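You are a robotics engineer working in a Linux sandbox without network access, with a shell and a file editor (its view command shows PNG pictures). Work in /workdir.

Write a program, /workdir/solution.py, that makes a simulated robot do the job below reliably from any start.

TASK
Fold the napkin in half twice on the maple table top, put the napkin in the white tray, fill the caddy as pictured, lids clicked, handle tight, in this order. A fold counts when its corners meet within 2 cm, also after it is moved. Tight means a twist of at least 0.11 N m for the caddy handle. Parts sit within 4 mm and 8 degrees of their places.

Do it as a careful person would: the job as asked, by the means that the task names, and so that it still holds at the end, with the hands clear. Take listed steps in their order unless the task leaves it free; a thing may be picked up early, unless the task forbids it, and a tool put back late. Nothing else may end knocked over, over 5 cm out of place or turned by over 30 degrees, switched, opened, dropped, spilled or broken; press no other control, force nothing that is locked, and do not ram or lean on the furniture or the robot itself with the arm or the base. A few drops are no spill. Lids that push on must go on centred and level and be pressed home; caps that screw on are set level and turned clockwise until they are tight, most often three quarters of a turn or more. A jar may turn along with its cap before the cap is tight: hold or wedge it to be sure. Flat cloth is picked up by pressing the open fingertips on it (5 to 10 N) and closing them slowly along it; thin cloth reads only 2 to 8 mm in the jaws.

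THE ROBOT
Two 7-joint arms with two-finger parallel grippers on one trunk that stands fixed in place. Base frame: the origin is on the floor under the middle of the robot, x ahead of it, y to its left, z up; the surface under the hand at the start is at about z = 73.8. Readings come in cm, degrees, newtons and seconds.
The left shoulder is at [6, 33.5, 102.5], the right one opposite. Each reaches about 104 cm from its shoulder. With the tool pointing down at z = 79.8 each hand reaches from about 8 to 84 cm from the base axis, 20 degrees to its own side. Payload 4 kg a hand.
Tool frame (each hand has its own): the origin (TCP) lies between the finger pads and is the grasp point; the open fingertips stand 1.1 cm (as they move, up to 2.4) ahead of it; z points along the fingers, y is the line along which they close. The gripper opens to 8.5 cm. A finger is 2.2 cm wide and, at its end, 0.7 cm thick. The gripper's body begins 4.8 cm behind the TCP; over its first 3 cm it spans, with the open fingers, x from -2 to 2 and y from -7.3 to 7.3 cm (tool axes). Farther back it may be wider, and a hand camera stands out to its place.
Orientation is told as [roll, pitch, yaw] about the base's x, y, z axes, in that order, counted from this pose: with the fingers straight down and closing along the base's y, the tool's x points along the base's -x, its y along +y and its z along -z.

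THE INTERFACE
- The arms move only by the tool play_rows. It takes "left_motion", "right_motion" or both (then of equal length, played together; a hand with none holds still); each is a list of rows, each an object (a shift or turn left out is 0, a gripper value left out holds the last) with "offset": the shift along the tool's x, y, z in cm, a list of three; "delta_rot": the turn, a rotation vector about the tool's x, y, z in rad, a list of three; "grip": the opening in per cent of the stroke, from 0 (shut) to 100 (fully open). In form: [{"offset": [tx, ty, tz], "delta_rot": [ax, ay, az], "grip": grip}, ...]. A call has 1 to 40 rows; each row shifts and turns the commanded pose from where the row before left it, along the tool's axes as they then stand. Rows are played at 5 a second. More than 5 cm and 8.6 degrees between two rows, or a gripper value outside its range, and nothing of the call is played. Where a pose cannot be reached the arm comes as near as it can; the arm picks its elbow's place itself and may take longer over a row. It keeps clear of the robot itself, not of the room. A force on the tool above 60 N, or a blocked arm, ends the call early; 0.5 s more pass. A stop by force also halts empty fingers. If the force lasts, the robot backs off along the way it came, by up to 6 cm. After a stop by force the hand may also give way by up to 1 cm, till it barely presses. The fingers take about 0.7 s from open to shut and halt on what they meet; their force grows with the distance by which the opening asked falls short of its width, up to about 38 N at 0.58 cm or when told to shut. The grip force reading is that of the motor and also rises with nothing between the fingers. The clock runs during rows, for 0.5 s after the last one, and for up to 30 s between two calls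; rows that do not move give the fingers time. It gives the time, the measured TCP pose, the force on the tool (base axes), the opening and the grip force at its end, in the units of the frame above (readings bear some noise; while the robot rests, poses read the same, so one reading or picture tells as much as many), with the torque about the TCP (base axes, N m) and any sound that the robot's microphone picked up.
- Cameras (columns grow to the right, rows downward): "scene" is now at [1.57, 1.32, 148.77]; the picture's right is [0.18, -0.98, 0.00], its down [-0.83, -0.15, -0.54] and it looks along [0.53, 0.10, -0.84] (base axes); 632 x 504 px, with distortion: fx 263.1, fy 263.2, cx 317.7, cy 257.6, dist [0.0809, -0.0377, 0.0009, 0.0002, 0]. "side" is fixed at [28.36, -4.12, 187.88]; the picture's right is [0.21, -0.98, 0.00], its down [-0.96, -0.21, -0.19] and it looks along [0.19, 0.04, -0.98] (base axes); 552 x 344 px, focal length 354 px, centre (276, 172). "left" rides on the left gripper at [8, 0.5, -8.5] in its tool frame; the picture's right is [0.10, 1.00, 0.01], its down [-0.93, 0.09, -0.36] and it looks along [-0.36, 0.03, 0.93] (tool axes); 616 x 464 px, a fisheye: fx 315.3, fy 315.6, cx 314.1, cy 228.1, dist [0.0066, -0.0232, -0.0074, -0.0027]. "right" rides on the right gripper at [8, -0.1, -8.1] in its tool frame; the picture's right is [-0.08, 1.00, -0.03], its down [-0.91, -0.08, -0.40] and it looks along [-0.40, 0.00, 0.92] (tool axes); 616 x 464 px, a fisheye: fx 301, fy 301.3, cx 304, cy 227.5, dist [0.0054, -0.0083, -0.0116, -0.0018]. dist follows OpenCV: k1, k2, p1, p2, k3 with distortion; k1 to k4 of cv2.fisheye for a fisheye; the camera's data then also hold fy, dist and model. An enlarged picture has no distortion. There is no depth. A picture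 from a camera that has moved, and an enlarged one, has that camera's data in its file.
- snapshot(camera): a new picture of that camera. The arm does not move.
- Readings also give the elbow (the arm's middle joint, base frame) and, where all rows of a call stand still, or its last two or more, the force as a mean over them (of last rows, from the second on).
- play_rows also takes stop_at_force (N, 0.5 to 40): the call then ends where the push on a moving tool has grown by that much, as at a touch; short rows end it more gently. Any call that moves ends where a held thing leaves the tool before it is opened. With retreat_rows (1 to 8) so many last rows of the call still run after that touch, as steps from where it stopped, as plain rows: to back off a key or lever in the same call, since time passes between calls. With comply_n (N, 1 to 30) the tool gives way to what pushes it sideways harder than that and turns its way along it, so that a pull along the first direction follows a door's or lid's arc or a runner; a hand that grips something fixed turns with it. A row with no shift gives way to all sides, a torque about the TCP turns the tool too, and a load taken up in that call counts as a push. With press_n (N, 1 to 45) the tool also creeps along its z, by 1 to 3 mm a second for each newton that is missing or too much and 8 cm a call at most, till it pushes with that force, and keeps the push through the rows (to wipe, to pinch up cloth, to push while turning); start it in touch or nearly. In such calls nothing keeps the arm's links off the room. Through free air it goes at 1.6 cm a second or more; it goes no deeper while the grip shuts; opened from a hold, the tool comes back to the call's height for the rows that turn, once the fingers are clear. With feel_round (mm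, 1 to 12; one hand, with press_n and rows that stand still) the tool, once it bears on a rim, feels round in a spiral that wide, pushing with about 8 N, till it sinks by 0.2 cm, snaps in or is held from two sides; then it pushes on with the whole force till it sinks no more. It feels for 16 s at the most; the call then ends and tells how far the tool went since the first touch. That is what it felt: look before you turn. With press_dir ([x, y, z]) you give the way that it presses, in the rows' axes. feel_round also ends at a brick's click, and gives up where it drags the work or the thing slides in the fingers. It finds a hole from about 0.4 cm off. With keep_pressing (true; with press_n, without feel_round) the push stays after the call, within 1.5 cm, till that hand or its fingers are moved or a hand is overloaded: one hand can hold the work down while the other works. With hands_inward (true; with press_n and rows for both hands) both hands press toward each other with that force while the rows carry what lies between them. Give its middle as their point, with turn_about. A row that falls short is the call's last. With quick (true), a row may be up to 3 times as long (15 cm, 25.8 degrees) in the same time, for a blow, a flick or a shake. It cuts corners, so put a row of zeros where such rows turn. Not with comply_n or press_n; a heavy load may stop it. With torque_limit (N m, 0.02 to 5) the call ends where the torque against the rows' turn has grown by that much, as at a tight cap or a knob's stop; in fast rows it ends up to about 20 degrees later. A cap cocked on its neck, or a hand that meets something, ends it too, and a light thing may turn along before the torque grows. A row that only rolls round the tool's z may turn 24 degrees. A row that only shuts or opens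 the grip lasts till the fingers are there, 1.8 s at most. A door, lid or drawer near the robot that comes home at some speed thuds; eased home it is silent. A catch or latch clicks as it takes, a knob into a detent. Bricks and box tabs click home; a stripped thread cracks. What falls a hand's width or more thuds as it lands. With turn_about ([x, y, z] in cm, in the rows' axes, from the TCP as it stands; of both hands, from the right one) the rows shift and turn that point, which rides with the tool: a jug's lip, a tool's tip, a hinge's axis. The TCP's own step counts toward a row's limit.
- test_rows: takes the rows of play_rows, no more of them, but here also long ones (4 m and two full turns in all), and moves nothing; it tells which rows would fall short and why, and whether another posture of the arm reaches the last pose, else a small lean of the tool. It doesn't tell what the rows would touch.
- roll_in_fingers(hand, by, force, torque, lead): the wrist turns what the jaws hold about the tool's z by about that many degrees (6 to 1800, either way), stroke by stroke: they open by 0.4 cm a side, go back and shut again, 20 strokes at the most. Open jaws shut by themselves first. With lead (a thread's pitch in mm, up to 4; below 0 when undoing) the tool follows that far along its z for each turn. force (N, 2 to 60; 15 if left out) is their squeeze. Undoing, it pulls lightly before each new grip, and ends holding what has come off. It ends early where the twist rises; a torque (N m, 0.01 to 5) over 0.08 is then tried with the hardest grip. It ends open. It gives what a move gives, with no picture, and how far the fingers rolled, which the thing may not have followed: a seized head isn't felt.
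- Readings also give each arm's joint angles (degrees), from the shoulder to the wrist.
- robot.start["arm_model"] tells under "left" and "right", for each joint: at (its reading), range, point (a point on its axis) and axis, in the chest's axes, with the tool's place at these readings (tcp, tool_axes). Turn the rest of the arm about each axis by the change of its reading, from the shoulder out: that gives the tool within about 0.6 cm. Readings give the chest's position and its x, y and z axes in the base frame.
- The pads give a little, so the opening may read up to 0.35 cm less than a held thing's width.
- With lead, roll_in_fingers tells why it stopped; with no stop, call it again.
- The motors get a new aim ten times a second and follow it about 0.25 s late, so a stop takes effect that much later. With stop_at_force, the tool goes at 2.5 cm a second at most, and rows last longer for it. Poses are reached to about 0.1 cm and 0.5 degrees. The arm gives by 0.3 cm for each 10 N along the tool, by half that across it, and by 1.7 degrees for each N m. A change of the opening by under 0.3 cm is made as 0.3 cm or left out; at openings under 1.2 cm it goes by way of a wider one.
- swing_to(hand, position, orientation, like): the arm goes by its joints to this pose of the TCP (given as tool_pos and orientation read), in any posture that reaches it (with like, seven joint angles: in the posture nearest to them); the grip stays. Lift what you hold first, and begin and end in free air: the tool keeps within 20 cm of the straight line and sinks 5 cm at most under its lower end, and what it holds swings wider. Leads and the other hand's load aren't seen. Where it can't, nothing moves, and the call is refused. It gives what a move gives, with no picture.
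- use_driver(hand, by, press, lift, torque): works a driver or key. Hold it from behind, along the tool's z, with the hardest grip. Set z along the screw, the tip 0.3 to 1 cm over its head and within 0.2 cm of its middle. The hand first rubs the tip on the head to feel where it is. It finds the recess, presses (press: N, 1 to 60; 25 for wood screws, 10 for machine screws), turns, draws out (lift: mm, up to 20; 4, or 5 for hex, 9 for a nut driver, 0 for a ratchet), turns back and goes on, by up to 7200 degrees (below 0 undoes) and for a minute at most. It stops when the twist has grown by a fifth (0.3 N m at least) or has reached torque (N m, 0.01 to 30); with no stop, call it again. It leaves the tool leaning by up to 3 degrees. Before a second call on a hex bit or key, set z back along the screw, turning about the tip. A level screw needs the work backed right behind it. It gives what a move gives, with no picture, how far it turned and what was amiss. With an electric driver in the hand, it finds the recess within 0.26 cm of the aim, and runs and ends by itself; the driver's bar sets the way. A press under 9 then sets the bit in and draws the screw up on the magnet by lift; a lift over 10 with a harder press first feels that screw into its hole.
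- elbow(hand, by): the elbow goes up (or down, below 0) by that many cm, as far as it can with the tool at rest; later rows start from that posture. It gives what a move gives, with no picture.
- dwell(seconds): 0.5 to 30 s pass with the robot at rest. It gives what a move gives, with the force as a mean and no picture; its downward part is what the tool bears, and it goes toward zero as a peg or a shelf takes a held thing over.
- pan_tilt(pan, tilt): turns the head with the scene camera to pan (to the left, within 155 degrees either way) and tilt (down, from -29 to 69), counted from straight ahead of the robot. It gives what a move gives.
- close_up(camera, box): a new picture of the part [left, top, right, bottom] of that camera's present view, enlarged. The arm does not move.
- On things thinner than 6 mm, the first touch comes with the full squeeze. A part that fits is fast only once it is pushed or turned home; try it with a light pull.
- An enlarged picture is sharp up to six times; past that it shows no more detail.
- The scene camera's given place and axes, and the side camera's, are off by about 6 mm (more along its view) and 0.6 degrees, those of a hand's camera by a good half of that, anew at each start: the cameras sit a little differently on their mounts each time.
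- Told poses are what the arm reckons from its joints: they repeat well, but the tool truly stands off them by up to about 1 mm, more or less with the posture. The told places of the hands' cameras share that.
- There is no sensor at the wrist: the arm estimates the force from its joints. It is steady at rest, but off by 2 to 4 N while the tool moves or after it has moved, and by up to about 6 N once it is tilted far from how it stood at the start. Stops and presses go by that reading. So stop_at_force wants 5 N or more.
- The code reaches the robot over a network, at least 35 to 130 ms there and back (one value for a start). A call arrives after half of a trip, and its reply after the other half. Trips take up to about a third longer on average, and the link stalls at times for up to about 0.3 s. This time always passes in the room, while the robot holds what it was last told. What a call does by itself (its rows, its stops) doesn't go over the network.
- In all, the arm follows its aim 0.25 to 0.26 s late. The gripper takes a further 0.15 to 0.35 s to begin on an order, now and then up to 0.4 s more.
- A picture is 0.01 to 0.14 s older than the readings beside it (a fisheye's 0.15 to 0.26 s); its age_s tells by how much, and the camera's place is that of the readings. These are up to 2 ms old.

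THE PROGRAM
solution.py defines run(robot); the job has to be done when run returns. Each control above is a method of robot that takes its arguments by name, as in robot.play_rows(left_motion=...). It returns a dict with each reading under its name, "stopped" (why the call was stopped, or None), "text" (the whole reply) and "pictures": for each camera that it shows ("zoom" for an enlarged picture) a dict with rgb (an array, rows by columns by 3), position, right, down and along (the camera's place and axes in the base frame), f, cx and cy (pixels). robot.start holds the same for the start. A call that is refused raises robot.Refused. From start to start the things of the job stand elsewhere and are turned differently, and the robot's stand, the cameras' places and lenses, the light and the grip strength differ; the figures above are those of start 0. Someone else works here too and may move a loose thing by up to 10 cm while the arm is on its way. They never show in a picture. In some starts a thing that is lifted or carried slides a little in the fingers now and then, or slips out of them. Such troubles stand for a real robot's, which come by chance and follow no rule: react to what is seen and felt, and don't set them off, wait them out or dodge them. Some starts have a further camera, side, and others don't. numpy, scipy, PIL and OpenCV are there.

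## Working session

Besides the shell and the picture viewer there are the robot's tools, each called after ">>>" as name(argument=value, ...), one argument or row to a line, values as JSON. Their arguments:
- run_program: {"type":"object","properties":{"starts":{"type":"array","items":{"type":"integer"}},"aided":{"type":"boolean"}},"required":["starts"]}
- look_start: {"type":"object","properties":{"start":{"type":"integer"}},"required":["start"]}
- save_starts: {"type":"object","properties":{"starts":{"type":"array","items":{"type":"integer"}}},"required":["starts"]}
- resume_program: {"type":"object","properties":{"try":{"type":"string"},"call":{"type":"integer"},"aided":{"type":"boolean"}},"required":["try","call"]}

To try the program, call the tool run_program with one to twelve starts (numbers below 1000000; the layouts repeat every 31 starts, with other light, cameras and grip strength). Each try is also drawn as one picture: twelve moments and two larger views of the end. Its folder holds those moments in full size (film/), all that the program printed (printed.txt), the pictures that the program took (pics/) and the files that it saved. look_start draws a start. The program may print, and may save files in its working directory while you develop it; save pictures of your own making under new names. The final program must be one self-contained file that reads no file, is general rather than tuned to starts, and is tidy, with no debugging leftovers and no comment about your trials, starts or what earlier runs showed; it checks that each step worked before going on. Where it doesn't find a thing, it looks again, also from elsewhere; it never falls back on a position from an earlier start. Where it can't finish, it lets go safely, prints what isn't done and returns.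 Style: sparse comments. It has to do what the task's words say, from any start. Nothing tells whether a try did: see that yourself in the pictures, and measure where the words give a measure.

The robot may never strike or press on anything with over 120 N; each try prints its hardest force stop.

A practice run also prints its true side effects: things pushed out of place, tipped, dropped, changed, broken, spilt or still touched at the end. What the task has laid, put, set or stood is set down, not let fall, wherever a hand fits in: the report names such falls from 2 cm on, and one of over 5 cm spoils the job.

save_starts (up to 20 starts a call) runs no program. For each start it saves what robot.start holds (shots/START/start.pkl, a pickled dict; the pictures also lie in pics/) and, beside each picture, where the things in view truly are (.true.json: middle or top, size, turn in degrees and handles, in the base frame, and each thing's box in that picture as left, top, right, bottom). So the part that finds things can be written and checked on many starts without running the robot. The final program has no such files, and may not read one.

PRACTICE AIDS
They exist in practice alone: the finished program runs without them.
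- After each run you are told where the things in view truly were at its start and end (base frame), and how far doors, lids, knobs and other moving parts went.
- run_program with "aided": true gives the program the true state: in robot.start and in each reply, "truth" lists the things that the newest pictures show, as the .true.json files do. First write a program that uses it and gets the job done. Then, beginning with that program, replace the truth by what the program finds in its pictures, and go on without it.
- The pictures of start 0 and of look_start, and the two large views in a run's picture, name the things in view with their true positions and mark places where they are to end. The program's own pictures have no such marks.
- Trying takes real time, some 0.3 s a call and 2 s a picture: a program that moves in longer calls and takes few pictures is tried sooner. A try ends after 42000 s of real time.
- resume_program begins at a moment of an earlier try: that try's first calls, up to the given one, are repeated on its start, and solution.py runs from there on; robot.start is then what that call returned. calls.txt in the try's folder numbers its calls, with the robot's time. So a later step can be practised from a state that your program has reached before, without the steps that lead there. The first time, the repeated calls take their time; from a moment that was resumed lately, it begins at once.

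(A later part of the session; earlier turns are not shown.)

```bash
cd /workdir && cat src/i_napkin.py
```

```text
TRAIL = 10.
SKEW, BITE, SCOOP_GAP, STRIP_WIDTH = 9., 2.3, 6., 15.6
RISE = [(0.02, 4), (0.08, 7.3), (0.17, 10), (0.29, 11.8), (0.42, 12.5), (0.55, 12), (0.68, 9)]
FALL = [(0.8, 5.8), (0.91, 3), (1, 1.4)]

Pinch = collections.namedtuple('Pinch', 'xy closing gap force anchored')
Hold = collections.namedtuple('Hold', 'worth pinch inward')
Takeup = collections.namedtuple('Takeup', 'cost pinches stances')
Station = collections.namedtuple('Station', 'xy height yaw span pitch tilt')


class Missed(Trouble):
    """A pinch came up empty."""


class Slipped(Trouble):
    """A hand lost the cloth."""


def crowding(arms, options, gaps, apart=15):
    """A cost for each pairing of the two arms' stances, for hands or forearms that come too near each other."""
    hands, forearms = [], []
    for arm, stances, gap in zip(arms, options, gaps):
        hands.append(np.array([pos + hand_balls(gap)[:, :3] @ R.T for _, pos, R in stances]))
        forearms.append(np.array([np.linspace(arm.shoulder, pos - WRIST * R[:, 2], 16) for _, pos, R in stances]))
    hands, forearms = (np.linalg.norm(a[:, None, :, None] - b[None, :, None], axis=-1) for a, b in (hands, forearms))
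    radii = hand_balls(0)[:, 3]
    return 30 * np.maximum(0, 3 - (hands - radii - radii[:, None]).min((2, 3))) + 12 * np.maximum(0, apart - forearms.min((2, 3)))


def holds_cloth(arm):
    return 0.08 <= arm.gap < 2.5


def closing_rows(arm, pinch):
    """Rows that close the fingers slowly; an anchored pinch leaves the finger on its closing side in place."""
    count = max(1, int(arm.gap / 0.5))
    step = arm.axes.T @ at(way(pinch.closing), 0) * pinch.anchored * arm.gap / 2 / count
    gaps = np.linspace(min(arm.gap, STROKE), 0, count + 1)[1:]
    rows = [{'grip': 100 * gap / STROKE, 'offset': (step * bool(i) + [0.01 * (-1) ** i, 0, 0]).tolist()}
            for i, gap in enumerate([*gaps, 0.])]
    return [{}, *rows, {'grip': 0}]


def extend(tracks, goals, speed):
    """Add equally many poses to each arm's track, up to its goal."""
    count = max(len(arm.path(*goal, tracks[arm][-1], speed)) for arm, goal in goals.items())
    for arm, goal in goals.items():
        tracks[arm] += arm.path(*goal, tracks[arm][-1], rows=count)


class Draper:
    """Pinches the cloth with one hand or both, carries it and lays it down.

    A station gives the point between the hands, the way they face, their distance, their forward lean
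    and how much higher the left one is.
    """

    def __init__(self, site):
        self.site, self.bot = site, site.bot
        self.held, self.steady = {}, []
        self.station = None

    def pinch_stances(self, arm, pinch, spin, goal):
        site = self.site
        yaws, leans = tilted([pinch.closing + 90, pinch.closing - 90], range(-50, 51, 5))
        points = at(pinch.xy, site.table.z) + np.outer(1.1 * np.abs(tool(yaws, leans)[:, 2, 0]), UP)
        stances = []
        for cost, pos, R in site.stances(arm, points, tip_reach(pinch.gap), yaws, leans, pinch.gap, ['napkin']):
            roll = arm.roll_of(pos, R) + spin - wrap(arm.bearing(goal, turn(UP, spin) @ R) - arm.bearing(pos, R))
            stances.append(Stance(cost + 3 * max(0, abs(roll) - 135) + 2 * max(0, norm(goal - arm.shoulder[:2]) - 55), pos, R))
        return stances

    def plan(self, pinches, goal, spin=0.):
        """The best stances for these hands' pinches. Two hands are to end side by side at the goal, one turned by spin."""
        arms = self.bot.arms
        if all(arm in pinches or arm in self.held for arm in arms):
            left, right = (pinches[arm].xy if arm in pinches else arm.tip[:2] for arm in arms)
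            spin = wrap(self.site.table.yaw + 90 - heading(left - right))
        options = [self.pinch_stances(arm, pinches[arm], spin, goal) if arm in pinches else [Stance(0, arm.pos, arm.axes)]
                   for arm in arms]
        costs = np.add.outer(*([stance.cost for stance in stances] for stances in options))
        costs += crowding(arms, options, [pinches.get(arm, arm).gap for arm in arms])
        best = np.unravel_index(costs.argmin(), costs.shape)
        return Takeup(costs.min() + 2 * max(0, abs(spin) - 95) * (len(pinches) + len(self.held) - 1), pinches,
                      {arm: stances[i] for arm, stances, i in zip(arms, options, best) if arm in pinches})

    def pleat(self, plan):
        """Press the fingertips on the cloth and close them slowly."""
        site = self.site
        for arm, (_, pos, R) in plan.stances.items():
            aside = 3 * arm.side * site.table.leftward * (len(plan.stances) - 1)
            site.travel(arm, arm.within_reach(pos + at(aside, 9), R), R, plan.pinches[arm].gap)
        for height in (6, 0.5):
            self.bot.move_both({arm: (pos + height * UP, R) for arm, (_, pos, R) in plan.stances.items()}, speed=1.5)
        force = max(pinch.force for pinch in plan.pinches.values())
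        for _ in range(5):
            if not self.bot.play({arm: closing_rows(arm, pinch) for arm, pinch in plan.pinches.items()}, press_n=force):
                break

    def pinch(self, plan, facing=None):
        self.pleat(plan)
        self.hold(plan, facing)

    def hold(self, plan, facing=None):
        log('pinched', round(plan.cost), [(arm.name, self.site.table.local(p.xy).round(1).tolist(), arm.gap) for arm, p in plan.pinches.items()])  # DEV
        if not all(holds_cloth(arm) for arm in plan.stances):
            self.let_go(plan.stances)
            raise Missed('the fingers did not catch the napkin')
        self.steady = list(self.held)
        self.take_station([*self.held, *plan.stances], facing)
        self.held.update({arm: turn(UP, -self.station.yaw) @ arm.axes for arm in plan.stances})

    def take_station(self, arms, facing):
        tips = np.array([arm.tip for arm in self.bot.arms if arm in arms]) - self.site.table.z * UP
        middle, across = tips.mean(0), tips[0] - tips[-1]
        yaw = heading(across) - 90 if len(tips) == 2 else facing
        self.station = Station(middle[:2], middle[2], yaw, norm(across[:2]), 0., across[2])

    def check_hold(self):
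        empty = [arm for arm in self.held if not holds_cloth(arm)]
        if empty:
            log('slipped', [arm.name for arm in empty])  # DEV
            self.let_go(empty)
            raise Slipped('the napkin slipped out of the fingers')

    def pose(self, arm, station):
        site = self.site
        xy = station.xy + arm.side * station.span / 2 * way(station.yaw + 90)
        posts = site.posts(['napkin'])
        below = posts[np.linalg.norm(posts[:, :2] - xy, axis=1) < posts[:, 2] + 1.8, 3]
        height = max([station.height + arm.side * station.tilt / 2, *below + 1.2])
        pitches = np.arange(-40, 62, 2)
        yaw = site.table.yaw if arm in self.steady else station.yaw
        poses = [yaw_and_lean(turn(UP, yaw) @ turn([0, -1, 0], pitch) @ self.held[arm]) for pitch in pitches]
        stances = site.stances(arm, at(xy, site.level(height)), tip_reach(0), *map(np.array, zip(*poses)), 0, ['napkin'])
        return stances[np.argmin([s.cost for s in stances] + 1.5 * np.abs(pitches - station.pitch))][1:]

    def carry(self, *changes, speed=2.5):
        """Pass through stations, each given by what differs from the one before."""
        poses = {arm: [(arm.pos, arm.axes)] for arm in self.held}
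        for change in changes:
            start, end = self.station, self.station._replace(**change)
            end = end._replace(yaw=start.yaw + wrap(end.yaw - start.yaw))
            legs = int(abs(end.yaw - start.yaw) / 15) + 1
            for share in np.arange(1, legs + 1) / legs:
                self.station = Station(*(a + share * (b - a) for a, b in zip(start, end)))
                extend(poses, {arm: self.pose(arm, self.station) for arm in self.held}, speed)
        self.follow(poses)

    def follow(self, poses):
        for _ in range(4):
            if not self.bot.play({arm: arm.rows(track[1:] or track) for arm, track in poses.items()}):
                break
            self.check_hold()
            done = np.argmin(sum(np.array([norm(pos - arm.pos) for pos, _ in track]) for arm, track in poses.items()))
            poses = {arm: track[done:] for arm, track in poses.items()}
        self.check_hold()
        log('carried', [(arm.name, round(norm(arm.pos - t[-1][0]), 1), round(angle_between(arm.axes, t[-1][1]))) for arm, t in poses.items()]) if any(norm(arm.pos - t[-1][0]) > 1.5 for arm, t in poses.items()) else 0  # DEV
        if any(norm(arm.pos - track[-1][0]) > 5 for arm, track in poses.items()):
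            self.take_station(self.held, self.station.yaw)
            raise Trouble('the arms cannot carry the napkin that way')

    def stretch(self, most):
        """Draw the left hand away until the resting right hand feels the cloth pull."""
        left, right = self.bot.arms
        apart, rest = unit(left.tip - right.tip), right.force
        for _ in range(10):
            pull, left_over = (right.force - rest) @ apart, most - norm(left.tip - right.tip)
            if pull > 0.6 or left_over < 0.2:
                break
            if left_over > 3:
                left.shift(apart * left_over, speed=0.3, stop_at_force=5)
            else:
                left.shift(apart * 0.3)
        log('stretched %.1f -> %.1f pull %.1f' % (self.station.span, norm(left.tip - right.tip), pull), _)  # DEV
        if pull > 2:
            left.shift(apart * (1 - pull) / 12)
        self.station = self.station._replace(xy=(left.tip + right.tip)[:2] / 2, span=norm((left.tip - right.tip)[:2]))

    def hang(self, side, length, depth=-5):
        """Lift the cloth and let it hang down before the table's front edge."""
        table, start = self.site.table, self.station
        low = max(start.height, 4 + abs(start.tilt) / 2)
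        swung = bool(self.steady) * 0.6 * wrap(table.yaw - start.yaw)
        self.carry(dict(height=low, span=max(0, start.span - 0.3)), speed=1)
        self.carry(dict(height=max(low, length / 2), yaw=start.yaw + swung, tilt=0.7 * start.tilt),
                   dict(height=length, yaw=table.yaw, xy=table.spot(12, side), tilt=0),
                   dict(height=length + 1, xy=table.spot(depth, side)))

    def drag_in(self, side, depth, height):
        """Draw the hanging cloth over the table's edge, which keeps its end from folding under."""
        table = self.site.table
        self.carry(dict(xy=table.spot(-5, side), height=5))
        self.carry(dict(xy=table.spot(0, side), height=4.5, pitch=-10),
                   dict(xy=table.spot(6, side), height=min(height + 1, 4.5), pitch=-25),
                   dict(xy=table.spot(depth, side), height=height, pitch=-30), speed=1.5)

    def let_go(self, arms, ahead=0.):
        arms = list(arms)
        self.held = {arm: axes for arm, axes in self.held.items() if arm not in arms}
        self.bot.play({arm: [{'grip': min(100, 35 + 12 * arm.gap)}, {}] for arm in arms})
        for step, speed in ((at(ahead * way(self.station.yaw if ahead else 0), 2), 1), (8 * UP, 2.5)):
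            self.bot.move_both({arm: (arm.within_reach(arm.pos + step, arm.axes), None) for arm in arms}, speed=speed)
        self.site.park(*arms)
        if self.held:
            self.take_station(self.held, self.station.yaw)

    def lay_down(self, ahead=2.5):
        self.carry(dict(height=1.5), speed=1.5)
        self.let_go(self.held, ahead)


class Turner:
    """Turns one end of the once folded napkin over onto the other.

    That end's two corners hang over the table's edge, where one hand takes both by their faces.
    Places on the strip are told along it and across it from those corners.
    """

    def __init__(self, draper, arm, corner, yaw):
        self.draper, self.site, self.bot = draper, draper.site, draper.bot
        self.arm, self.corner, self.yaw = arm, corner, yaw
        self.frame = way(yaw + np.array([0, 90 * arm.side])).T

    def scoop_stance(self):
        """The pose that has the lower finger beneath the overhanging corners."""
        arm, table = self.arm, self.site.table
        start = self.corner + BITE * self.frame[0]
        spot = start - self.frame[1] * (table.local(start)[0] + 1.8) / (self.frame[1] @ table.inward)
        splay, lean, roll = np.array(list(itertools.product(range(0, 21, 5), range(55, 81, 5), range(0, 31, 10)))).T
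        headings = self.yaw + arm.side * splay
        yaws, leans = headings - arm.side * (90 + roll), (way(headings) * lean).T
        points = at(spot, table.z - 3.4) + arm.side * SCOOP_GAP / 2 * tool(yaws, leans)[..., 1]
        stances = self.site.stances(arm, points, tip_reach(SCOOP_GAP), yaws, leans, SCOOP_GAP, ['napkin'])
        return min((stance._replace(cost=stance.cost + 0.3 * turned) for stance, turned in zip(stances, splay + roll)),
                   key=lambda stance: stance.cost)

    def crease_hold(self):
        pinch = Pinch(self.corner + (1.75, STRIP_WIDTH - 0.8) @ self.frame, self.yaw, 4.7, 10, True)
        return self.draper.plan({self.arm.other: pinch}, pinch.xy + 26 * self.frame[0])

    def scoop(self):
        arm, site = self.arm, self.site
        _, pos, R = self.scoop_stance()
        site.travel(arm, pos - at(6 * unit(R[:2, 2]), 0), R, SCOOP_GAP)
        arm.move(pos, R, speed=1, stop_at_force=10)
        arm.move(pos + at(-0.3 * site.table.inward, 3.5), R, speed=0.7)
        gaps = np.linspace(SCOOP_GAP, 0, 9)
        poses = [(arm.pos - R @ [0, arm.side * (SCOOP_GAP - gap) / 2, tip_reach(gap) - tip_reach(SCOOP_GAP)], R) for gap in gaps]
        arm.play(arm.rows(poses, [*gaps[1:], 0]) + [{'grip': 0}])

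    def sighted(self, corner):
        """Where the hand's camera shows this corner of the half that lies on the table."""
        site, name = self.site, self.arm.name
        view = self.bot.zoom(name, at(corner, site.table.z), 11)
        view.white = site.cast_of(view)
        spots = Cloth(site, view, corner, 7).spots
        return spots[np.argmax(spots @ (self.frame[0] - self.frame[1]))] if len(spots) > 300 else corner

    def carry(self, starts, goals, legs):
        """Move both hands' fingertips through these shares of their way and heights, leaning back more and more."""
        site, arms = self.site, self.bot.arms
        tracks = {arm: [(arm.pos, arm.axes)] for arm in arms}
        tweaks = np.array(list(itertools.product(range(-15, 16, 5), repeat=2)))
        for share, height in legs:
            options, costs = [], []
            for arm in arms:
                xy, yaw, lean = starts[arm]
                tip = at(xy + share * (goals[arm] - xy), site.level(height))
                yaws = np.full(len(tweaks), yaw + min(1, 2 * share) * wrap(self.yaw + 90 - yaw, 180))
                lean = lean + share * ((-25, 15 * (arm is self.arm)) @ self.frame - lean)
                leans = yaw_and_lean(tracks[arm][-1][1])[1] + tweaks
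                options.append(site.stances(arm, tip, tip_reach(0), yaws, leans, 3 * share, ['napkin'], lean))
                costs.append([stance.cost for stance in options[-1]])
< truncated lines 278-330 >
...elf.site.parts.items()
                if any(depth < 40 and side > limit for depth, side in table.local(part_posts(name[0], part.xy, part.yaw)))]

    def put_aside(self, name):
        table, limit = self.site.table, self.lane() - NAPKIN / 2 - (7 if name[0] == 'shaker' else 5)

        def wanted(spots):
            side = table.local(spots)[:, 1]
            return -20 * np.maximum(0, side - limit) - 0.05 * side

        xy, yaw = self.picker.free_spot(name, wanted)
        self.picker.move(name, xy, [yaw, yaw + 180] if name == HANDLE else None)

    def clear_lane(self):
        """Move the parts aside that can be gripped; true when none is left in the way or hidden."""
        site, picker = self.site, self.picker
        for _ in range(12):
            costs = {name: min(grip.cost for grip in picker.grips(name, site.parts[name])) for name in self.strays()}
            log('strays', {title(n): round(c) for n, c in costs.items()}) if costs else 0  # DEV
            if not costs or min(costs.values()) > 70:
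                break
            picker.persist(self.put_aside, min(costs, key=costs.get))
        return not self.strays() and (len(site.parts) == 2 * len(WELLS) + 1 or len(self.hidden) < 8)

    def is_free(self, spots):
        site = self.site
        return ((site.room(np.c_[spots, np.full(len(spots), site.table.z)], 0., ['napkin']) > 0.8)
                & ~site.in_tray(spots, 0.) & (site.table.local(spots)[:, 0] > 1.8))

    def tips(self):
        """Pinches across the cloth's outermost points, the thinnest being worth the most."""
        cloth, tips = self.site.cloth, []
        spots = cloth.footprint()[::5]
        free = spots[self.is_free(spots)]
        for end in free[np.unique(np.argmax(free @ way(np.arange(0, 360, 15)), axis=0))] if len(free) else []:
            xy = free[np.linalg.norm(free - end, axis=1) < 5.5].mean(0)
            area = 5 * cloth.cell ** 2 * np.sum(np.linalg.norm(spots - end, axis=1) < 6)
            if all(norm(xy - other.pinch.xy) > 1 for other in tips):
                tips.append(Hold(35 - area, Pinch(xy, heading(end - xy) + 90, 5.4, 14, False), heading(xy - end)))
        return tips

    def hem_holds(self):
        border = self.site.cloth.border
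        plainness = ndimage.minimum_filter1d(border.plainness, 3, mode='wrap')
        return [Hold(30 * plain - 5, Pinch(xy + 0.85 * way(yaw + 90), yaw, 5.6, 14, False), yaw + 90)
                for xy, yaw, plain in zip(border.xy, border.yaw, plainness) if plain > 0.55]

    def corner_hold(self, corner, edge):
        """A pinch on one of a corner's hems, far enough from the corner to leave that uncreased."""
        border, toward = self.site.cloth.border, corner.yaw + 90 * edge
        xy = corner.xy + 3.6 * way(toward) + 0.85 * way(corner.yaw + 90 * (1 - edge))
        plainness = border.plainness[np.linalg.norm(border.xy - xy - 0.5 * way(toward), axis=1).argmin()]
        return Hold(20 + 60 * plainness, Pinch(xy, toward, 4.7, 14, True), corner.yaw + 45)

    def holds(self, holder):
        """Where to pinch next: best at a corner next to the one that is held, else at the cloth's trailing end."""
        holds = self.tips() + self.hem_holds()
        for corner, edge in itertools.product(self.site.cloth.corners, (0, 1)):
            hold = self.corner_hold(corner, edge)
            if holder and 18 < norm(holder.tip - at(corner.xy, self.site.table.z)) < 33:
                askew = abs(wrap(heading(holder.tip[:2] - corner.xy) - corner.yaw - 90 * (1 - edge)))
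                hold = hold._replace(worth=hold.worth + np.interp(askew, [20, 45], [60, 0]))
            holds.append(hold)
        spots = np.reshape([hold.pinch.xy for hold in holds], (-1, 2))
        flaws = sum(40 * (np.linalg.norm(spots - miss, axis=1) < 2.5) for miss in self.misses) + 300 * ~self.is_free(spots)
        if holder:
            flaws = flaws + 2.5 * self.site.table.local(spots)[:, 0] + np.abs(np.linalg.norm(spots - holder.tip[:2], axis=1) - 27)
        return sorted((hold._replace(worth=hold.worth - flaw) for hold, flaw in zip(holds, flaws)), key=lambda hold: -hold.worth)

    def plan(self, left, right):
        return self.draper.plan(dict(zip(self.site.bot.arms, (left, right))), self.site.table.spot(8, self.lane()))

    def take_corner(self):
        """Pinch the napkin with a free hand."""
        site, draper, goal = self.site, self.draper, self.site.table.spot(8, self.lane())
        holder, self.misses = next(iter(draper.held), None), []
        for force in (14, 17, 17, 17):
            options = []
            for hold, arm in itertools.product(self.holds(holder), [holder.other] if holder else site.bot.arms):
                if all(-hold.worth < option[0] for option in options):
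                    facing = site.table.yaw + np.clip(wrap(hold.inward + 90 * arm.side - site.table.yaw), -90, 90)
                    plan = draper.plan({arm: hold.pinch._replace(force=force)}, goal, site.table.yaw - facing)
                    options.append((plan.cost - hold.worth, arm, plan, facing))
            cost, arm, plan, facing = min(options, key=lambda option: option[0], default=[np.inf] * 4)
            if cost > 250:
                break
            log('take', round(cost), plan.pinches[arm][2:])  # DEV
            if holder and not self.misses:
                draper.carry(dict(xy=draper.station.xy + 2.5 * unit(plan.pinches[arm].xy - draper.station.xy)))
            try:
                return draper.pinch(plan, facing)
            except Missed:
                self.misses.append(plan.pinches[arm].xy)
                self.glance() if holder else self.look()
        raise Trouble('the napkin offers no hold')

    def take_hem(self):
        """Pinch two neighbouring corners at once, where they lie free."""
        if self.site.cloth.near_corners():
            first, second = self.site.cloth.near_corners()
            pinches = [self.corner_hold(first, 1).pinch, self.corner_hold(second, 0).pinch]
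            plan = min(self.plan(*pinches), self.plan(*pinches[::-1]), key=lambda plan: plan.cost)
            if plan.cost < 120 and self.is_free(np.array([pinch.xy for pinch in pinches])).all():
                with contextlib.suppress(Missed):
                    self.draper.pinch(plan)
        return bool(self.draper.held)

    def draw_in(self, side, depth, height):
        """Pull the napkin on along the lane until all of it is on the table."""
        table = self.site.table
        for _ in range(5):
            self.glance()
            tail = table.local(self.site.cloth.spots)[:, 0].min()
            if tail > 2.5:
                break
            pull = 4 - tail if tail > 1 else 5
            depth, height = min(depth + pull, 31), height + max(0, depth + pull - 31) / 0.7
            self.draper.carry(dict(xy=table.spot(depth, side), height=height), speed=1.5)

    def trail(self, first, last):
        """Let the napkin hang from one hand and lay its lower end out along the lane."""
        table, lane = self.site.table, self.lane()
        self.draper.hang(lane + first, 44, 3)
        self.draper.carry(dict(xy=table.spot(14, lane + 0.6 * first + 0.4 * last), height=30),
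                          dict(xy=table.spot(30, lane + last), height=22, pitch=-10), speed=2)
        self.draw_in(lane + last, 30, 22)

    def drape(self):
        """Let the napkin hang taut between both hands and lay it out along the lane."""
        draper, lane = self.draper, self.lane()
        draper.hang(lane - 14 + draper.station.span / 2, 33)
        draper.stretch(31)
        draper.drag_in(lane, 28, 3)
        self.draw_in(lane, 28, 3)

    def shift_aside(self):
        """Lay the napkin out lengthwise, off the parts that it hides or crowds."""
        site, table, lane = self.site, self.site.table, self.lane()
        avoid = np.vstack([self.hidden] + [site.parts[name].xy for name in self.strays()] * 100)

        def covers(sides):
            start, end = table.spot(4, lane + sides[0]), table.spot(33, lane + sides[1])
            return np.sum(np.abs((avoid - start) @ perp(unit(end - start))) < 9)

        self.take_corner()
        self.trail(*min(itertools.product((0, -9, 9), (11, 0, -10)), key=covers))
        self.draper.lay_down()

    def open_up(self):
        """Pass the napkin from hand to hand, each taking its trailing corner, until it hangs open."""
        draper = self.draper
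        if not self.take_hem():
            self.take_corner()
        for turns_left in range(5, -1, -1):
            if len(draper.held) == 2:
                with contextlib.suppress(Slipped):
                    self.drape()
            if len(draper.held) == 1:
                self.trail(*next(iter(draper.held)).side * np.array([-4, 7]))
            if not draper.held or not turns_left or len(draper.held) == 2 and self.site.cloth.near_corners():
                break
            if len(draper.held) == 2:
                draper.let_go(list(draper.held)[:1])
            self.take_corner()
        if draper.held:
            draper.lay_down()

    def first_crease(self):
        """Where to take the napkin by its midline, if it lies flat."""
        cloth, options = self.site.cloth, []
        corners = cloth.near_corners() if cloth.area > 0.74 * NAPKIN ** 2 else ()
        ends = [[(inset, *cloth.locate(corner, np.array([inset, NAPKIN / 2])[::order])) for inset in (3, 4, 6)]
                for corner, order in zip(corners, (1, -1))]
        for (inset_a, a, clear_a), (inset_b, b, clear_b) in [*itertools.product(*ends), *itertools.product(*ends[::-1])] if ends else []:
            if min(clear_a, clear_b) > 0.35 and abs(norm(a - b) + inset_a + inset_b - NAPKIN) < 2:
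                plan = self.plan(*(Pinch(xy, heading(a - b) + 90, 4.6, 14, False) for xy in (a, b)))
                options.append((plan.cost + 5 * (abs(inset_a - 4) + abs(inset_b - 4)) - 40 * (clear_a + clear_b), plan))
        log('creases', [[round(e[2], 2) for e in end] for end in ends], sorted(round(o[0]) for o in options)[:2]) if ends else 0  # DEV
        return min((option for option in options if option[0] < 160), key=lambda option: option[0], default=(0, None))[1]

    def second_crease(self):
        """Where to take the strip by its middle: the left hand at the crease, the right at the open side."""
        cloth = self.site.cloth
        middle, yaw, _, width = cloth.box()
        yaw = self.site.table.yaw + 90 + wrap(yaw - self.site.table.yaw - 90, 180)
        along, across = ((cloth.spots - middle) @ way(yaw + np.array([0, 90]))).T
        edges = across[np.abs(along) < 4]
        a, b = (middle + spun((along[np.abs(across - 0.75 * offset) < 1.5].mean(), offset), yaw)
                for offset in (np.percentile(edges, 1) + 2.6, np.percentile(edges, 99) - 2.5))
        return self.plan(*(Pinch(xy, heading(a - b) + 90, 8.1, 9, False) for xy in (a, b)))

    def fold(self):
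        """Lift the cloth by its crease, so that the halves fall together, and draw it back onto the table."""
        draper, lane = self.draper, self.lane()
        draper.hang(lane, 16.5)
        draper.stretch(draper.station.span + 2.5)
        hanging(self.site)  # DEV
        draper.drag_in(lane, 18.5, 1.5)
        draper.lay_down()
        self.look()

    def fold_once(self):
        self.draper.pinch(self.spread())
        self.fold()

    def fold_again(self):
        self.draper.gather(self.second_crease())
        self.fold()

    def tow_track(self, start, middle, facing):
        """The hand's places, with the trailing napkin's headings, that leave the napkin square in the tray."""
        site, tray, tracks = self.site, self.site.tray, []
        askew = wrap(heading(start - middle) - facing)
        for way_in, aside, run_up in itertools.product(tray.yaw + askew + np.arange(45, 360, 90), (-20, -10, 0, 10, 20), (8, 14, 20)):
            via, end = tray.xy - run_up * way(way_in + aside), tray.xy + (norm(start - middle) - 1.) * way(way_in)
            tail, track = start - TRAIL * unit(start - middle), []
            for xy in np.vstack([np.linspace(start, via, 12)[1:], np.linspace(via, end, 12)[1:]]):
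                tail = xy - TRAIL * unit(xy - tail)
                track.append((xy, heading(xy - tail)))
            middles = np.array([at(xy - norm(start - middle) * way(yaw), site.table.z) for xy, yaw in track])
            room = min(site.room(middles, 0., ['napkin', 'tray']).min(), site.table.local(middles)[:, 0].min())
            turns = np.abs(wrap(np.diff([heading(start - middle), heading(via - start), heading(end - via)])))
            tracks.append((3 * abs(wrap(track[-1][1] - way_in)) + np.sum(turns ** 2) / 150 + 8 * max(0, 12 - room), track))
        return [(xy, yaw - askew) for xy, yaw in min(tracks, key=lambda track: track[0])[1]]

    def into_tray(self):
        """Take the folded napkin by its closed corner and tow it over the rim into the tray."""
        site, draper, cloth = self.site, self.draper, self.site.cloth
        middle = cloth.spots.mean(0)
        facing = site.table.yaw + wrap(cloth.box()[1] - site.table.yaw, 90) + 45
        pinch = Pinch(middle + 8.4 * way(facing), facing + 90, 5.4, 10, False)
        track = self.tow_track(pinch.xy, middle, facing)
        plans = [draper.plan({arm: pinch}, site.tray.xy, wrap(track[-1][1] - facing)) for arm in site.bot.arms]
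        draper.pinch(min(plans, key=lambda plan: plan.cost), facing)
        draper.carry(dict(height=2.5, pitch=-15), speed=1)
        draper.carry(*(dict(xy=xy, yaw=yaw, height=5, pitch=-30) for xy, yaw in track[:-2]), speed=1.5)
        draper.carry(dict(xy=track[-1][0], yaw=track[-1][1], height=1.5, pitch=-20), speed=1)
        draper.lay_down(1.5)
        self.look()

    def look(self):
        self.site.survey()
        self.hidden = self.hidden[self.site.cloth.read(self.site.cloth.mask, self.hidden) > 0.5]
        snapshot(self.site)  # DEV

    def glance(self):
        self.site.look_at_cloth(self.site.table.spot(17, self.lane()))
        snapshot(self.site)  # DEV

    def spread(self):
        """Open the napkin up until it lies flat; gives the hold for the first fold."""
        for _ in range(4):
            is_clear = self.clear_lane()
            plan = self.first_crease()
            if plan:
                return plan
            try:
                self.open_up() if is_clear else self.shift_aside()
            except Trouble as trouble:
                log(trouble)  # DEV
                self.put_back()
            self.look()
        raise Trouble('the napkin does not come to lie flat')

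    def put_back(self):
        """After a mishap: lay down what is still held."""
        draper = self.draper
        if len(draper.held) == 2:
            draper.let_go([min(draper.held, key=lambda arm: arm.tip[2])])
        if draper.held:
            with contextlib.suppress(Slipped):
                self.trail(0, 0)
                draper.lay_down()
```

```bash
cd /workdir && sed -n 275,333p src/i_napkin.py; cat dev/t4.py; cat dev/devlib.py; cat dev/mk.sh dev/ed.py
```

```text
                leans = yaw_and_lean(tracks[arm][-1][1])[1] + tweaks
                options.append(site.stances(arm, tip, tip_reach(0), yaws, leans, 3 * share, ['napkin'], lean))
                costs.append([stance.cost for stance in options[-1]])
            costs = np.add.outer(*costs) + crowding(arms, options, (0, 0), 0)
            best = np.unravel_index(costs.argmin(), costs.shape)
            extend(tracks, {arm: stances[i][1:] for arm, stances, i in zip(arms, options, best)}, 1.8)
        log('arc', round(costs.min()), [(self.frame @ yaw_and_lean(t[-1][1])[1]).round().tolist() for t in tracks.values()])  # DEV
        self.draper.follow(tracks)

    def release(self):
        """Draw the fingers off the cloth's end, which then falls forward."""
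        arms, self.draper.held = self.bot.arms, {}
        self.bot.play({arm: [{'grip': 15 + 12 * arm.gap}] for arm in arms})
        tracks = {arm: arm.path(arm.within_reach(arm.pos - 4 * arm.axes[:, 2], arm.axes), rows=6) for arm in arms}
        self.bot.play({arm: arm.rows(track, np.linspace(2, 5, 6)) for arm, track in tracks.items()})

    def turn_over(self):
        arm, other = self.arm, self.arm.other
        self.scoop()
        bites = {arm: (-3.2, (arm.tip[:2] - self.corner) @ self.frame[1] + 0.2), other: (-3.8, STRIP_WIDTH - 1)}
        arm.shift(at(0.8 * self.frame[1], 0.8))
        self.draper.pleat(self.crease_hold())
        corners(self.site, 'held')  # DEV
        self.draper.held = dict.fromkeys(self.bot.arms, TOOL_DOWN)
        self.draper.check_hold()
        starts = {hand: (hand.tip[:2], *yaw_and_lean(hand.axes)) for hand in self.bot.arms}
        target = self.corner + (NAPKIN + 0.2) * self.frame[0]
        for legs in (RISE, FALL):
            target = self.sighted(target) if legs is FALL else target
            log('target', self.site.table.local(target).round(1))  # DEV
            self.carry(starts, {hand: target + bite @ self.frame for hand, bite in bites.items()}, legs)
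            corners(self.site, 'leg')  # DEV
        self.release()


class Folder:
    """Spreads the napkin, folds it twice and lays it in the tray."""

    def __init__(self, picker):
        self.picker, self.site, self.draper = picker, picker.site, Draper(picker.site)
        self.hidden = self.site.cloth.spots[::40]
        self.misses = []

    def lane(self):
        """How far from the table's end the spread napkin best fits between the caddy and the tray."""
        site, table = self.site, self.site.table
        posts = site.posts(['napkin', *site.parts])
        depth, side = table.local(posts).T
        middles = np.arange(table.local(site.caddy.xy)[1], table.local(site.tray.xy)[1], 0.5)
        overlap = np.maximum(0, NAPKIN / 2 + 2.5 + posts[:, 2] - np.abs(side - middles[:, None]))
        return middles[np.argmin((overlap * np.interp(depth, [18, 24, 34, 40], [2, 0.8, 0.6, 0])).max(1) - 0.001 * middles)]

    def strays(self):
        """The parts that lie in the napkin's way."""
        table, limit = self.site.table, self.lane() - NAPKIN / 2 - 4
        return [name for name, part in self.site.parts.items()
                if any(depth < 40 and side > limit for depth, side in table.local(part_posts(name[0], part.xy, part.yaw)))]

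    def put_aside(self, name):
@guarded
def run(bot):
    site,F=resumed(bot,'067_start25',20); tb=site.table; L,R=bot.arms; D=F.draper
    old=D.carry
    def carry(*a,**k):
        old(*a,**k); A=next(iter(D.held)); corners(site); keep(bot.zoom('scene',A.tip,20))
    D.carry=carry
    F.into_tray()
    keep(bot.zoom('scene',at(site.tray.xy,tb.z),14))


# ---- dev helpers ----
import time, pickle, os, re
_LOG = open('log.txt', 'w', buffering=1)
np.set_printoptions(precision=2, suppress=True, linewidth=200)
def log(*a): _LOG.write(' '.join(map(str,a))+'\n')
def print(*a): log('PRINT',*a)
class Spy:
    def __init__(s, robot):
        s._r = robot; s.Refused = robot.Refused; s.n = 0; s.t0 = time.time(); s.truth = {}
        s.resumed = None
        s.start = robot.start
        if 'arm_model' not in robot.start or robot.start.get('time_s', 1) > 0:
            k = int(re.search(r'start(\d+)', os.getcwd()).group(1))
            s.start = pickle.load(open(f'/workdir/dev/starts/{k}.pkl', 'rb')); s.resumed = robot.start
        else:
            k = int(re.search(r'start(\d+)', os.getcwd()).group(1))
            pickle.dump(dict(robot.start), open(f'/workdir/dev/starts/{k}.pkl', 'wb'))
        s.k = k
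        for t in (s.start.get('truth') or []) + (robot.start.get('truth') or []): s.truth[t['name']] = t
    def __getattr__(s, name):
        def f(**kw):
            t = time.time(); s.n += 1
            try: o = getattr(s._r, name)(**kw)
            except s.Refused as e:
                log(f'  #{s.n} {name} REFUSED {e}'); raise
            for th in o.get('truth') or []: s.truth[th['name']] = th
            hs = [h for h in ('left', 'right') if h + '_motion' in kw or kw.get('hand') == h]
            ex = ' '.join(f"{h[0].upper()} {o[h+'_tool_pos']} {o[h+'_orientation']} F{o[h+'_force']} g{o[h+'_finger_gap']} j{[round(x) for x in o[h+'_joint angles']]}" for h in hs if h + '_tool_pos' in o)
            opt = {k: v for k, v in kw.items() if 'motion' not in k and k not in ('hand', 'position', 'orientation', 'like')}
            log(f"  #{s.n} {name} {opt or ''} r{time.time()-t:.1f} t{o.get('time_s','')} {ex} {(o.get('stopped') or '')[:150]}")
            return o
        return f
def dev_bot(robot):
    global SPY
    SPY = Spy(robot); bot = Bot(SPY)
    if SPY.resumed is not None:
        bot.state.update(SPY.resumed)
        if 'left_tool_pos' not in SPY.resumed: bot.wait(0.5)
        bot.look('scene')
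    return bot
def nap(tag=''):
    n = SPY.truth.get('napkin')
    if n: log('NAP', tag, n['own_corners'], 'open', n['lies_open'], 'top', n['top_z'], {k: v for k, v in n.items() if k not in ('own_corners', 'lies_open', 'top_z', 'box', 'name', 'corners')})
    return n and np.array(n['own_corners'])

def checkpoint(site,tag):
    """state for resume_program"""
    b=site.bot; plain=lambda s:s and tuple(s)
    d=dict(errors=b.errors,whites=b.whites,wood=b.wood,table=dict(site.table.__dict__),caddy=plain(site.caddy),tray=plain(site.tray),parts={n:tuple(p) for n,p in site.parts.items()},
           fitted=site.fitted,ahead=site.ahead,arm=site.arm.name,heap=site.heap,n=SPY.n)
    pickle.dump(d,open(f'state_{tag}.pkl','wb'))
def restore(site,path):
    d=pickle.load(open(path,'rb')); b=site.bot
    b.errors,b.whites,b.wood=d['errors'],d['whites'],d['wood']; site.table=Table.__new__(Table); site.table.__dict__.update(d['table'])
    site.caddy,site.tray=Sighting(*d['caddy']),Sighting(*d['tray']); site.parts={n:Sighting(*p) for n,p in d['parts'].items()}
    site.fitted,site.ahead,site.arm,site.heap=d['fitted'],d['ahead'],getattr(b,d['arm']),d['heap']; SPY.n+=d['n']
def check(site):
    T=SPY.truth
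    nm=lambda n:'caddy handle' if n[1]=='wooden' else n[1]+(' sprinkle shaker' if n[0]=='shaker' else ' shaker lid')
    if T: log('CHECK z %.2f'%(site.table.z-T['maple table top']['top'][2]),len(site.parts),np.array([norm(p.xy-T[nm(n)]['centre'][:2]) for n,p in site.parts.items() if nm(n) in T]))
def guarded(f):
    def run(robot):
        try: f(dev_bot(robot))
        except Exception:
            import traceback; log(traceback.format_exc())
    return run
SHOTS=[0]
def snapshot(site):
    """table-aligned top view with mask outline and corners"""
    tb,c=site.table,site.cloth; k=0.14
    S,Tt=np.meshgrid(np.arange(42,-4,-k),np.arange(80,20,-k),indexing='ij')
    xy=tb.corner+S[...,None]*tb.inward+Tt[...,None]*tb.leftward
    im=c.view.sample(np.dstack([xy,np.full(S.shape,tb.z+.2)])).copy()
    m=c.read(c.mask,xy)>0.5; im[m&~ndimage.binary_erosion(m)]=(0,255,0)
    px=lambda p:tuple(int(v) for v in ((np.array([42,80])-tb.local(p))/k)[::-1])
    for q in c.corners: cv2.circle(im,px(q.xy),7,(255,0,0),1)
    n=SPY.truth.get('napkin')
    if n:
        cs=np.array(n['own_corners'])
        for i,p in enumerate(cs): cv2.putText(im,str(i),px(p),0,0.45,(255,255,0),1)
        D=np.linalg.norm(cs[:,None]-cs,axis=2)
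        log('NAP',SHOTS[0],'call',SPY.n,n['lies_open'],*((' '.join('%.1f,%.1f,%.1f'%(*tb.local(p),p[2]-tb.z) for p in cs),'near',np.sort(D,1)[:,1].round(1),'spread %.1f'%D.max(),'box %.1f %.1f'%c.box()[2:]) if np.sort(D,1)[:,1].max()<6 else ()))
    cv2.imwrite(f'pics/9{SHOTS[0]:02d}.png',im[:,:,::-1]); checkpoint(site,SHOTS[0]); SHOTS[0]+=1
def resumed(bot,run,tag):
    site=Site(bot); restore(site,f'/workdir/runs/{run}/state_{tag}.pkl'); site.survey(); SHOTS[0]=10*(tag//10+1)
    return site,Folder(Picker(site))
def hanging(site,tag='HANG',arms=None):
    if not SPY.truth: return
    b=site.bot; tb=site.table; m=np.mean([a.tip for a in arms or b.arms],0); keep(b.zoom('scene',m-7*UP,16))
    log(tag,' '.join('%.1f,%.1f,%.1f'%(*(tb.local(p)-tb.local(m)),p[2]-m[2]) for p in np.array(SPY.truth['napkin']['own_corners'])))

import json
P={}
def params(**d):
    q=json.load(open('/workdir/dev/queue.json')); P.update(d)
    if q: P.update(q[0]); log('PARAMS',q[0]); json.dump(q[1:],open('/workdir/dev/queue.json','w'))
KEPT=[0]
def keep(view,flip=False):
    cv2.imwrite(f'pics/k{KEPT[0]:02d}.png',view.rgb[::-1,::-1,::-1] if flip else view.rgb[:,:,::-1]); KEPT[0]+=1
def lag(site):
    if not P.get('lag'): return
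    b=site.bot; b.wait(0.5); c=np.array(SPY.truth['napkin']['own_corners']); log(' lag',np.linalg.norm(c-b.right.tip,axis=1).round(1),b.left.gap,b.right.gap)
def lag2(site,tag=''):
    b=site.bot; b.wait(0.5); c=site.table.local(np.array(SPY.truth['napkin']['own_corners']))
    log(' ',tag,'len %.1f lag %.1f %.1f across %.1f %.1f s %.1f %.1f mid %.1f'%(c[0,1]-c[1,1],c[3,1]-c[0,1],c[1,1]-c[2,1],c[3,0]-c[0,0],c[2,0]-c[1,0],c[0,0],c[1,0],c[:,1].mean()-site.table.local(b.right.tip)[1]),b.left.gap,b.right.gap)
def ridge(site):
    if SPY.truth: keep(site.bot.zoom('scene',(site.bot.left.tip+site.bot.right.tip)/2,14))
def corners(site,tag=''):
    if not SPY.truth: return
    site.bot.look('scene'); tb=site.table
    log(' ',tag,' '.join('%.1f,%.1f,%.1f'%(*tb.local(p),p[2]-tb.z) for p in np.array(SPY.truth['napkin']['own_corners'])),'g',site.bot.left.gap,site.bot.right.gap,'call',SPY.n)
#!/bin/bash
# mk.sh exp.py : library + dev helpers + experiment -> solution.py
cd /workdir; cat src/*.py dev/devlib.py "$@" > solution.py; python3 -m py_compile solution.py
def sub(path,a,b,n=1):
    path='/workdir/src/'+[f for f in __import__('os').listdir('/workdir/src') if f.startswith(path)][0] if len(path)==1 else path
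    s=open(path).read(); assert s.count(a)>=1,(path,a); open(path,'w').write(s.replace(a,b) if n==0 else s.replace(a,b,n))
def swap(path,first,after,new):
    """replace from `first` up to (not including) `after`"""
    path='/workdir/src/'+[f for f in __import__('os').listdir('/workdir/src') if f.startswith(path)][0] if len(path)==1 else path
    s=open(path).read(); i=s.index(first); j=s.index(after,i) if after else len(s); open(path,'w').write(s[:i]+new+s[j:])
```

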